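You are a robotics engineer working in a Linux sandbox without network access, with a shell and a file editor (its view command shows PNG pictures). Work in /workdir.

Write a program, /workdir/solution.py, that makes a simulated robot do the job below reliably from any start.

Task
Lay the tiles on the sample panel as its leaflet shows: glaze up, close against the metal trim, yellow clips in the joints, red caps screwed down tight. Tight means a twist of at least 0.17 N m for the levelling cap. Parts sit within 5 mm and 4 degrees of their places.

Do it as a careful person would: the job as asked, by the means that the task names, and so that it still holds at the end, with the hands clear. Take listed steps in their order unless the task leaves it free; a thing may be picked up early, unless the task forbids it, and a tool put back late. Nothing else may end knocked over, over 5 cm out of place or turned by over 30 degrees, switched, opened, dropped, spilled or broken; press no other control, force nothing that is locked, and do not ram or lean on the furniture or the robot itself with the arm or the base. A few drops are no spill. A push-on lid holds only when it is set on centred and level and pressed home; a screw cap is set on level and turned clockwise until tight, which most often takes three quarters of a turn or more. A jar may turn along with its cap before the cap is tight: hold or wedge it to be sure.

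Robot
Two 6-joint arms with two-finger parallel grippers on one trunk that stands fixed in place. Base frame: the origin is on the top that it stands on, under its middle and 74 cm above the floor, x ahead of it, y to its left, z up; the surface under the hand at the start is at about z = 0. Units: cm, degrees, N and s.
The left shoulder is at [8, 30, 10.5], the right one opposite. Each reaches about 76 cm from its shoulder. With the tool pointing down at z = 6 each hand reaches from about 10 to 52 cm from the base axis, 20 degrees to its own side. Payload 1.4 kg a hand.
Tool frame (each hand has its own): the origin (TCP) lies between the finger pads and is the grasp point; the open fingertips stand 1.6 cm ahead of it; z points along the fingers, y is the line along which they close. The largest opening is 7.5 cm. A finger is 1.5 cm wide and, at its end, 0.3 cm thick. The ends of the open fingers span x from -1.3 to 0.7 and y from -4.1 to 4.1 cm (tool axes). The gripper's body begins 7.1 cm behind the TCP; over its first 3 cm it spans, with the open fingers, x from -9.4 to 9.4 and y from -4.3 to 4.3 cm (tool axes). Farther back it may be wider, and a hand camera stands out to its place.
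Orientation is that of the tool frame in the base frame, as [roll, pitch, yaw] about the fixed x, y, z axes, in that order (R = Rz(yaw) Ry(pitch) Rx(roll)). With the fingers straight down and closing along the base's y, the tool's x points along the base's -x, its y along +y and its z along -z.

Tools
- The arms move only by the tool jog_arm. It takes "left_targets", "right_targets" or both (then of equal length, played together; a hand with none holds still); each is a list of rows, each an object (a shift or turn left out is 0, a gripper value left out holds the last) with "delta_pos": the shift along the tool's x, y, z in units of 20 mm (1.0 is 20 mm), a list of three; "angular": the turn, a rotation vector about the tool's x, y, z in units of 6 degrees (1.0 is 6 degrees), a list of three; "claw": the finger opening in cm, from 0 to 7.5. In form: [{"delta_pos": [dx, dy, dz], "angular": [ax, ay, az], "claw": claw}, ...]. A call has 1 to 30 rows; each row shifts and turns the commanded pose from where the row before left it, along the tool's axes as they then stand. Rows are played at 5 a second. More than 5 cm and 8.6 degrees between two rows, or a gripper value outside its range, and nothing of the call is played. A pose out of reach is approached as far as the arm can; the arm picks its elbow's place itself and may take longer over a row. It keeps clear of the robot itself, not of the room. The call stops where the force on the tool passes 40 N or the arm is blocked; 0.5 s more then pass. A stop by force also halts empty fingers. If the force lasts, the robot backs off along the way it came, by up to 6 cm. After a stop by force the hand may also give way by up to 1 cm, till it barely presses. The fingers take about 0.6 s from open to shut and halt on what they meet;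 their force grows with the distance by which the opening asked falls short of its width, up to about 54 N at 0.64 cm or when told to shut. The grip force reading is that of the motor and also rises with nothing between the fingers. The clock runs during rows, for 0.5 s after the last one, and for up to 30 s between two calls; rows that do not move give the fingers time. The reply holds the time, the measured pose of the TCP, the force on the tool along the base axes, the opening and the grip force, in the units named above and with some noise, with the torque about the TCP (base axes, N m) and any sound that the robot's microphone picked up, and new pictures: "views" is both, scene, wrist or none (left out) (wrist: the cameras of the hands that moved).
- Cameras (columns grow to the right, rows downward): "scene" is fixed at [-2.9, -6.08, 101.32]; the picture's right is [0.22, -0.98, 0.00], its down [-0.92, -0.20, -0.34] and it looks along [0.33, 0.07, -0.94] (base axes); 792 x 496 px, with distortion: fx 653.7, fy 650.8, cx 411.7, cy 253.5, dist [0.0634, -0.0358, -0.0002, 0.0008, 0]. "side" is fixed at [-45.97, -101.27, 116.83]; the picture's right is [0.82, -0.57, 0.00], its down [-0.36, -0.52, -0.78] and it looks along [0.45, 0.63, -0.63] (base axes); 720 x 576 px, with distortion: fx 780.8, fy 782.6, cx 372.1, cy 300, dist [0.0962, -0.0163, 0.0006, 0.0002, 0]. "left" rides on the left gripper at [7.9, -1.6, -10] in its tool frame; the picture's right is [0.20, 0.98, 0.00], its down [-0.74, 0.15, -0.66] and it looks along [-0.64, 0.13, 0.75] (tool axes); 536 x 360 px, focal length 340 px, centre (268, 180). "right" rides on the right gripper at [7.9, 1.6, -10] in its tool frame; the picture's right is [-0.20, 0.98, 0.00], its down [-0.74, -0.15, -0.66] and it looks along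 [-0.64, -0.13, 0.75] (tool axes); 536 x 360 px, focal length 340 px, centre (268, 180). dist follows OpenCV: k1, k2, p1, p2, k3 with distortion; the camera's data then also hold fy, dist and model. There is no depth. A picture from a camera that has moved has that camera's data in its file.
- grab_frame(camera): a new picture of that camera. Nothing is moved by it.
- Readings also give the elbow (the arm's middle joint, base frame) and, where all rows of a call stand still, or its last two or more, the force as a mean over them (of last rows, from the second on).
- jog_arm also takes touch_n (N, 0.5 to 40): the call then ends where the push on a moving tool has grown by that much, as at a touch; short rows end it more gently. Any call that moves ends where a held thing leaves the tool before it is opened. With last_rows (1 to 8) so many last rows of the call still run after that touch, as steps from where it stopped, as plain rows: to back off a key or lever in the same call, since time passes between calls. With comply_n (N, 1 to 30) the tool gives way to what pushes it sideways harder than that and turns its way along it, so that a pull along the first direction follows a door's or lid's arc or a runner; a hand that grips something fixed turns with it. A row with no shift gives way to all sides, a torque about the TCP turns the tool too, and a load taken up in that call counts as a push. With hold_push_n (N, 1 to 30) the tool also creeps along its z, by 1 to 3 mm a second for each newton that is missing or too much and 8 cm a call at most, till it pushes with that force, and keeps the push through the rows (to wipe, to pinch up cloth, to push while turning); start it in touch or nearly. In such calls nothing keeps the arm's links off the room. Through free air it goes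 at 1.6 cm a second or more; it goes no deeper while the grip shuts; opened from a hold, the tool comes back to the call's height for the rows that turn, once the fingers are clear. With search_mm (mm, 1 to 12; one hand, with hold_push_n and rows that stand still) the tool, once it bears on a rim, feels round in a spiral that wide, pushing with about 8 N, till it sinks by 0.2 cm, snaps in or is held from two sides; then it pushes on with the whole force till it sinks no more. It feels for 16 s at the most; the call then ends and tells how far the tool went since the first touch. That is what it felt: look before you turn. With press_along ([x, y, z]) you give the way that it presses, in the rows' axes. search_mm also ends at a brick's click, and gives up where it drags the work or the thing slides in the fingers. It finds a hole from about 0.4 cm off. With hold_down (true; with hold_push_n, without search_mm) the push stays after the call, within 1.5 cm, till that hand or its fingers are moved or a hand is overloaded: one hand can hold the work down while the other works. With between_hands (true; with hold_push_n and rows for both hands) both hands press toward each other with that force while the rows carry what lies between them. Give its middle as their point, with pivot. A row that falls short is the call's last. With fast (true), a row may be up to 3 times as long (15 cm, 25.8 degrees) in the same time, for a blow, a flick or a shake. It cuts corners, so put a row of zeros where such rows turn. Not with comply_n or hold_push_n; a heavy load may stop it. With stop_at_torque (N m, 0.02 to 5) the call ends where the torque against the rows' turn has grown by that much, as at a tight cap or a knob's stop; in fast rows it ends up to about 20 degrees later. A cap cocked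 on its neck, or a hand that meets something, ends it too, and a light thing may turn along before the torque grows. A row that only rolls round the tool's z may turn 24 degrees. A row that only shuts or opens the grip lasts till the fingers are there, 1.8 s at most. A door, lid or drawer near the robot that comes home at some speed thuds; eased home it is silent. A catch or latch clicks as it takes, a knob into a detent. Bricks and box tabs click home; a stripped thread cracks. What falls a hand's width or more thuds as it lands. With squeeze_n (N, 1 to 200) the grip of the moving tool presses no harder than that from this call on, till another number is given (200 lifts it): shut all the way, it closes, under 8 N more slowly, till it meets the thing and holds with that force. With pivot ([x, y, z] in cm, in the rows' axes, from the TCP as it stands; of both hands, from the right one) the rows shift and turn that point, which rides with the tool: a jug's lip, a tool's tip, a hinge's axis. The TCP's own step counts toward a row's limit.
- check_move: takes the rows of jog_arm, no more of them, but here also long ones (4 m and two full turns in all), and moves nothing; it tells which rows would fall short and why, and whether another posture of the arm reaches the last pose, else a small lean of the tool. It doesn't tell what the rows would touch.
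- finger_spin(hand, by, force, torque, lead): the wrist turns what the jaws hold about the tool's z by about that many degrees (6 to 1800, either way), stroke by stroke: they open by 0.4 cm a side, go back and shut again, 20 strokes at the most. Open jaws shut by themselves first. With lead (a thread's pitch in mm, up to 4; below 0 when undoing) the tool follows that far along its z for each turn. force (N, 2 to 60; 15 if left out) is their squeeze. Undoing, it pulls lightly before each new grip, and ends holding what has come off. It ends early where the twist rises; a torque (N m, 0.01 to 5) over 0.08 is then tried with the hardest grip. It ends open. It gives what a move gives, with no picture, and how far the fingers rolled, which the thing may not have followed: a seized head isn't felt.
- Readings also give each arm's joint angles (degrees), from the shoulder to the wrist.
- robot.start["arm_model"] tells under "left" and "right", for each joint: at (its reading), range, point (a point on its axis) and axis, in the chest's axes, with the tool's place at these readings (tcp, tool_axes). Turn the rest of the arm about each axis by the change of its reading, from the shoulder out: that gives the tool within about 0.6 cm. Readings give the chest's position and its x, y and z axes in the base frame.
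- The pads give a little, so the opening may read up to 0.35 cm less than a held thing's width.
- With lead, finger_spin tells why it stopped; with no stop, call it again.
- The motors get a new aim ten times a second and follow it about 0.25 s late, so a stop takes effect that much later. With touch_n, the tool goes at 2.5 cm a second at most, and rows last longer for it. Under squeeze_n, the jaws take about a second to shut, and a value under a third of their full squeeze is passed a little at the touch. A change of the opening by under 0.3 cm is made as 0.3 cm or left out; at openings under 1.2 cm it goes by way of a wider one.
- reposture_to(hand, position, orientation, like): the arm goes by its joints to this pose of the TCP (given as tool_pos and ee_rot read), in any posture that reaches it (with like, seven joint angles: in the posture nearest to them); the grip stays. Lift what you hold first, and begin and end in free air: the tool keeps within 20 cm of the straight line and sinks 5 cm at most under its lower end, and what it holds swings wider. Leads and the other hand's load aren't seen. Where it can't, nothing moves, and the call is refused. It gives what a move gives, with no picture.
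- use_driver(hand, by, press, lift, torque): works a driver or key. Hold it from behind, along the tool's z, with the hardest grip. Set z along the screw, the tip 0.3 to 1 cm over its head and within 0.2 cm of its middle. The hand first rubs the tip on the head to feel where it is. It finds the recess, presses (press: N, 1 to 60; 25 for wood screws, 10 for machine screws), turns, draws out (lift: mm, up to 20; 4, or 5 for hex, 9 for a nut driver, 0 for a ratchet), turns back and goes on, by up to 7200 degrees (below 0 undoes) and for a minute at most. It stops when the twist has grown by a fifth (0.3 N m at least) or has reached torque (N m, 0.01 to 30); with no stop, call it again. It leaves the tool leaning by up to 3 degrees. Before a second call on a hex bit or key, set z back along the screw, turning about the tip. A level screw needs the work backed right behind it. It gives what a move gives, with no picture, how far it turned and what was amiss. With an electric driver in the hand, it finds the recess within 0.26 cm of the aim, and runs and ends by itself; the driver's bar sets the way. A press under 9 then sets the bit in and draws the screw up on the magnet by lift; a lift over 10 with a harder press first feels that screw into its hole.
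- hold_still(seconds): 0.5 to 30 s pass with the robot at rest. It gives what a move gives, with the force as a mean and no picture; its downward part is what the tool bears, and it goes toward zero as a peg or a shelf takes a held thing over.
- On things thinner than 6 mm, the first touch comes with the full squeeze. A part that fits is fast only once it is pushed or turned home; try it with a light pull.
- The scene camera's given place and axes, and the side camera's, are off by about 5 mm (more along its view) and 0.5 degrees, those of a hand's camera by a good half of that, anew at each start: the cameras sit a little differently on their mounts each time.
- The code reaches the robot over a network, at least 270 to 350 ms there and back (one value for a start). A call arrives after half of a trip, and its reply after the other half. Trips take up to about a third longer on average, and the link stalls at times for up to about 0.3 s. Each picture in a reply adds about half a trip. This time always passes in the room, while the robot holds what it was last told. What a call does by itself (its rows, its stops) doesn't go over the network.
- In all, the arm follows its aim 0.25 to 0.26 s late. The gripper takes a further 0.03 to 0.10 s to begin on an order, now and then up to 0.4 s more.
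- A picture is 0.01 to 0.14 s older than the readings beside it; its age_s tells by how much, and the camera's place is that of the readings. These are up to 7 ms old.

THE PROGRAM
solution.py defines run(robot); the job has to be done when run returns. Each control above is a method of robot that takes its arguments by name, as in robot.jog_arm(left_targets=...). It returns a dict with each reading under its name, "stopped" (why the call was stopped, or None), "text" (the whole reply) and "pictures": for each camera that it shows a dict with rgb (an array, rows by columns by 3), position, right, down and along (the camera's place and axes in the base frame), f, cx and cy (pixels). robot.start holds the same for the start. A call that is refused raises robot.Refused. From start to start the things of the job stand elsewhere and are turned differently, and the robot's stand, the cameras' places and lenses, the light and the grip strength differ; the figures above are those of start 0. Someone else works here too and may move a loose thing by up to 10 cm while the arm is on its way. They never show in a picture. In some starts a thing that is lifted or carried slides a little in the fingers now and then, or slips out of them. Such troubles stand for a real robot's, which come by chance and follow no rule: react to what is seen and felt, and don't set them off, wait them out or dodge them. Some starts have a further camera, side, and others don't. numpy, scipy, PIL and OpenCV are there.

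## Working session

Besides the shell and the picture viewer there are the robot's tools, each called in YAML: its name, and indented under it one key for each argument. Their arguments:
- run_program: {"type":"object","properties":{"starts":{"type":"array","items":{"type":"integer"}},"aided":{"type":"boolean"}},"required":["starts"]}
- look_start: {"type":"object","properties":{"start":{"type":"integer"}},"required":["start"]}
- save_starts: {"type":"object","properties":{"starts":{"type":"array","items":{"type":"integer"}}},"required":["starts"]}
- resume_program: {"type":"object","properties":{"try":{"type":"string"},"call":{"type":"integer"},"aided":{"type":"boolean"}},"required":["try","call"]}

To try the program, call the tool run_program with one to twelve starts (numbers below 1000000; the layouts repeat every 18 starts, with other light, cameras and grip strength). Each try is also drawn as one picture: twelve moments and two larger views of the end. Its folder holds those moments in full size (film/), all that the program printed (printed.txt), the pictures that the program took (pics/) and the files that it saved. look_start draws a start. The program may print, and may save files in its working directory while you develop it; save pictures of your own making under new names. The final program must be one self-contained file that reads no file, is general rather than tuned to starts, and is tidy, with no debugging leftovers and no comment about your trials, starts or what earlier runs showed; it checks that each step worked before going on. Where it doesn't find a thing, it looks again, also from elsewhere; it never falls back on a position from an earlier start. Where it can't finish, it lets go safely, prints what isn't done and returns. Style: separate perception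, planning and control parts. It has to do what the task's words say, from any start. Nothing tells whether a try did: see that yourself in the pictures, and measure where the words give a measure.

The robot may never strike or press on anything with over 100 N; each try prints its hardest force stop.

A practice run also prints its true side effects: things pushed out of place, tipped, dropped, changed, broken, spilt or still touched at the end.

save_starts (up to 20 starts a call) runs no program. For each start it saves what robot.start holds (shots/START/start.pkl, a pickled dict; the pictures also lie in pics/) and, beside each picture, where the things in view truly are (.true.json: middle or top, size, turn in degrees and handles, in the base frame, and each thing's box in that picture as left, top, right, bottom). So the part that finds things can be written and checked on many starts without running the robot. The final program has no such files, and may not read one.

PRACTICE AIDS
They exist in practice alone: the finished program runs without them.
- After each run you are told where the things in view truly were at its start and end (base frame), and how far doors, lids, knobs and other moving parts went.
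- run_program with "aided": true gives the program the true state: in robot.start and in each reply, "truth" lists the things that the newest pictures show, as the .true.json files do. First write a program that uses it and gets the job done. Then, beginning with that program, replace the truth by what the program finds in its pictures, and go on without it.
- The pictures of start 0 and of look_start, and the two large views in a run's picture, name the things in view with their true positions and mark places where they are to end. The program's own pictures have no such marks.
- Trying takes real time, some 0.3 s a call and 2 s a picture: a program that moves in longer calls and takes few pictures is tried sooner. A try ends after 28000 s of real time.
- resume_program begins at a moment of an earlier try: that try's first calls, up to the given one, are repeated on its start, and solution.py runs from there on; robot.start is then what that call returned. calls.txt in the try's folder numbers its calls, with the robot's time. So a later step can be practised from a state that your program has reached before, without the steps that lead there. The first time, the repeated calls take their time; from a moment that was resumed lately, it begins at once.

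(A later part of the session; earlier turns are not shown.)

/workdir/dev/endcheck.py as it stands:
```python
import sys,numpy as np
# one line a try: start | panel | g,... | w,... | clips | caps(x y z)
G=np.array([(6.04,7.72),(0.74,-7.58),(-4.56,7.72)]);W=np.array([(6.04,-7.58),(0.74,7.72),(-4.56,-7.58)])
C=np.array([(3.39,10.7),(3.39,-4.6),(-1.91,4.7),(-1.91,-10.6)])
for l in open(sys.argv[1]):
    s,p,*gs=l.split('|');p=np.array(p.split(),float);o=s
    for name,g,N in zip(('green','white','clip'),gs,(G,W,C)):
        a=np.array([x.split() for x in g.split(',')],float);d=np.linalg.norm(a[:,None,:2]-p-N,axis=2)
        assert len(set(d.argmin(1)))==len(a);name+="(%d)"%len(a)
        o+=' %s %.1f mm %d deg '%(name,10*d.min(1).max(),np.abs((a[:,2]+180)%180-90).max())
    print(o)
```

View /workdir/dev/f871003.png

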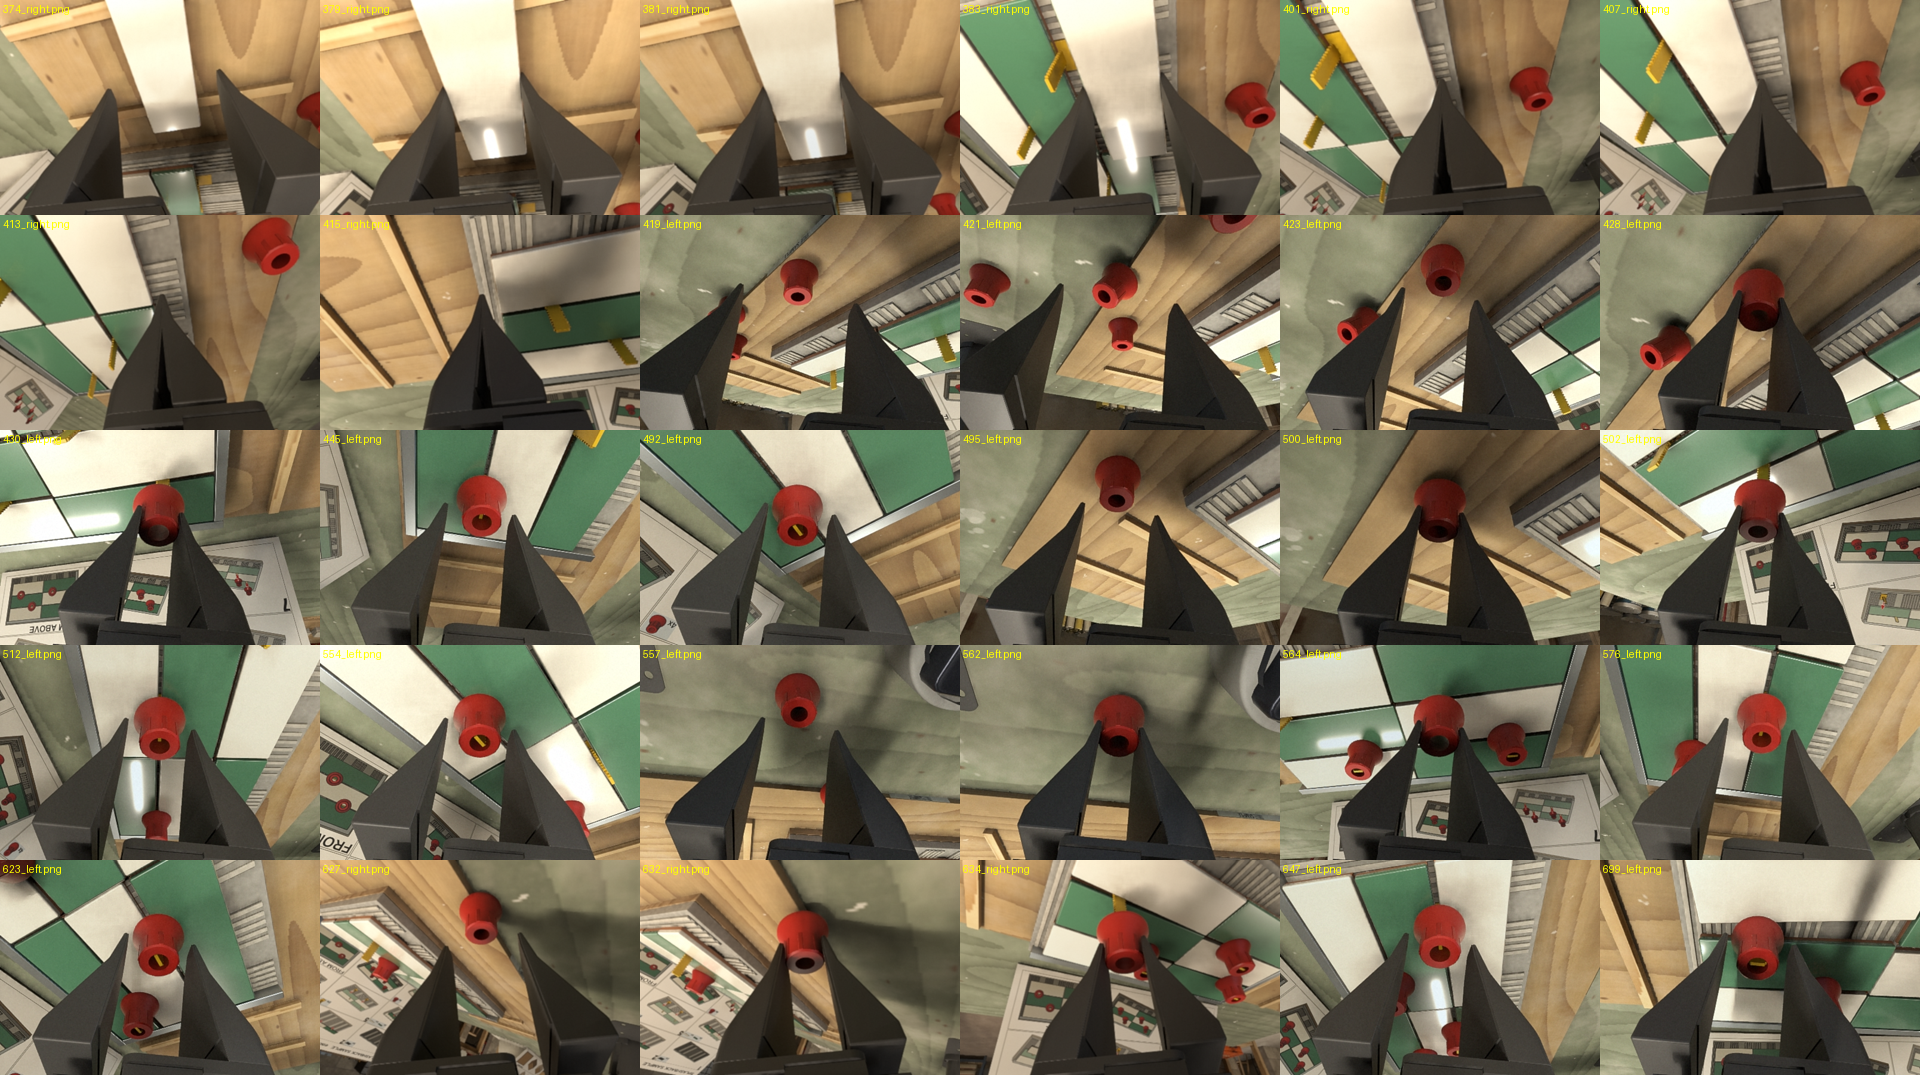

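```bash
cd /workdir && cat > /tmp/e46.txt <<'E'
1043|38.7 9.5|44.7 17.2 -90,34.0 17.2 -90,39.5 2.1 -88|44.7 2.2 -90,34.0 2.1 -90,39.5 17.2 -89|36.8 14.2 87,36.9 -1.1 -93,42.0 4.9 -92,42.1 20.2 88
1044|38.7 9.5|44.7 17.2 -90,34.0 17.2 -90,39.5 2.1 -89|44.7 2.0 -90,34.2 2.2 -90,39.4 17.2 -89|42.1 4.9 -92,36.9 -1.1 -93,42.1 20.2 -92,36.8 14.2 87
1045|38.7 9.5|44.8 17.2 -90,34.1 17.1 -90,39.6 2.1 -88|44.8 2.1 -90,34.2 2.1 -91,39.5 17.1 -89|36.9 -1.2 86,36.9 14.1 87,42.1 4.8 -92,42.1 20.1 88
1046|38.7 9.5|44.7 17.2 -90,34.2 17.2 -90,39.3 2.1 -87|44.6 2.0 -89,34.0 1.8 -89,39.5 17.2 -89|42.1 20.2 -92,36.9 14.2 -93,41.9 4.9 -91,36.8 -1.1 -93
1047|38.7 9.5|44.7 17.2 -90,39.3 2.1 -87,34.0 17.2 -90|44.5 2.1 -89,34.0 2.0 -89,39.5 17.2 -89|36.7 -1.1 -92,36.9 14.2 87,42.1 20.2 -92,41.8 4.9 89
1048|38.7 9.5|44.7 17.2 -90,34.1 17.2 -90,39.4 2.1 -88|44.6 2.2 -89,34.1 1.8 -90,39.4 17.2 -89|36.8 -1.2 88,36.8 14.2 -93,42.0 20.2 88,41.9 4.9 -91
24680|38.7 9.5|44.7 17.2 -90,34.1 17.2 -90,39.4 2.0 -88|44.6 2.2 -89,34.1 1.8 -89,39.5 17.2 -89|36.9 14.2 -93,42.1 20.2 -92,41.9 4.9 -91,36.9 -1.2 88
135791|38.6 9.5|44.7 17.2 -90,34.2 17.2 -90,39.4 2.1 -88|44.6 2.1 -89,34.0 2.0 -90,39.5 17.2 -89|36.9 14.2 87,36.8 -1.1 -93,41.9 4.9 -92,42.1 20.2 88
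602214|38.6 4.5|44.7 12.2 -90,34.1 12.2 -90,39.3 -3.0 -89|44.6 -2.8 -89,39.4 12.2 -89,34.0 -3.0 -90|42.0 15.2 -92,36.9 9.2 -93,41.9 -0.1 89,36.7 -6.2 88
871003|38.7 9.5|44.7 17.2 -90,34.2 17.2 -90,39.4 2.1 -88|44.6 2.1 -89,32.7 1.9 -84,39.5 17.2 -89|36.8 -1.1 87,36.9 14.2 87,41.9 4.9 -92,42.1 20.2 88
E
python dev/endcheck.py /tmp/e46.txt; for d in runs/04[1256]_*; do echo -n "${d#runs/}:$(ls $d/pics/*.png | grep -v 'scene\|side' | sort -V | tail -1 | sed 's/.*_//;s/.png//') "; done; echo; tail -60 runs/046_start871003/calls.txt | cut -c1-170
```

```text
1043 green(3) 1.9 mm 2 deg  white(3) 2.8 mm 1 deg  clip(4) 1.1 mm 3 deg 
1044 green(3) 1.9 mm 1 deg  white(3) 2.9 mm 1 deg  clip(4) 1.1 mm 3 deg 
1045 green(3) 2.4 mm 2 deg  white(3) 1.9 mm 1 deg  clip(4) 1.5 mm 4 deg 
1046 green(3) 2.3 mm 3 deg  white(3) 1.8 mm 1 deg  clip(4) 1.9 mm 3 deg 
1047 green(3) 2.3 mm 3 deg  white(3) 3.0 mm 1 deg  clip(4) 2.9 mm 3 deg 
1048 green(3) 1.8 mm 2 deg  white(3) 3.1 mm 1 deg  clip(4) 1.9 mm 3 deg 
24680 green(3) 0.9 mm 2 deg  white(3) 3.1 mm 1 deg  clip(4) 1.9 mm 3 deg 
135791 green(3) 1.9 mm 2 deg  white(3) 1.8 mm 1 deg  clip(4) 2.1 mm 3 deg 
602214 green(3) 0.9 mm 1 deg  white(3) 2.8 mm 1 deg  clip(4) 2.1 mm 3 deg 
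871003 green(3) 1.8 mm 2 deg  white(3) 14.4 mm 6 deg  clip(4) 1.9 mm 3 deg 
041_start1013:right 041_start1014:right 041_start1015:right 041_start1016:right 041_start1017:right 041_start1018:right 041_start1019:right 041_start1020:left 041_start1021:left 041_start1022:left 041_start1023:left 041_start1024:right 042_start1025:right 042_start1026:left 042_start1027:left 042_start1028:right 042_start1029:right 042_start1030:right 042_start318754:right 042_start460093:left 042_start52201:left 042_start73417:left 042_start777781:left 042_start905122:right 045_start1031:right 045_start1032:right 045_start1033:right 045_start1034:right 045_start1035:right 045_start1036:right 045_start1037:right 045_start1038:left 045_start1039:left 045_start1040:left 045_start1041:left 045_start1042:right 046_start1043:right 046_start1044:left 046_start1045:left 046_start1046:right 046_start1047:right 046_start1048:right 046_start135791:right 046_start24680:left 046_start602214:right 046_start871003:left 
589 1245.5 s jog_arm
590 1246.5 s jog_arm
591 1247.5 s jog_arm
592 1248.8 s jog_arm
593 1253.5 s jog_arm
594 1255.5 s jog_arm
595 1257.2 s jog_arm
596 1258.8 s jog_arm
597 1260.5 s jog_arm
598 1262.3 s jog_arm
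599 1263.9 s jog_arm
600 1265.2 s jog_arm
601 1270.0 s jog_arm
602 1271.1 s jog_arm
603 1272.3 s jog_arm
604 1278.8 s jog_arm
605 1280.0 s jog_arm
606 1286.1 s jog_arm
607 1287.3 s jog_arm
608 1293.9 s jog_arm
609 1295.1 s jog_arm
610 1301.2 s jog_arm
611 1302.5 s jog_arm
612 1308.6 s jog_arm
613 1309.9 s jog_arm
614 1316.0 s jog_arm
615 1318.2 s jog_arm
616 1324.2 s jog_arm
617 1325.4 s jog_arm
618 1331.5 s jog_arm
619 1332.8 s jog_arm
620 1339.7 s jog_arm
621 1341.0 s jog_arm
622 1347.2 s jog_arm
623 1348.9 s jog_arm
624 1351.8 s jog_arm
625 1353.5 s jog_arm
626 1355.2 s jog_arm
627 1356.9 s jog_arm
628 1358.5 s jog_arm
629 1360.2 s jog_arm
630 1361.8 s jog_arm
631 1363.7 s jog_arm
632 1365.4 s jog_arm
633 1367.0 s jog_arm
634 1368.7 s jog_arm
635 1370.3 s jog_arm
636 1372.2 s jog_arm
637 1373.4 s jog_arm
638 1374.7 s jog_arm
639 1375.0 s grab_frame
640 1377.2 s jog_arm
641 1378.2 s jog_arm
642 1379.3 s jog_arm
643 1381.1 s jog_arm
644 1387.4 s jog_arm
645 1389.1 s jog_arm
646 1390.3 s jog_arm
647 1392.1 s jog_arm
648 1394.4 s jog_arm
```

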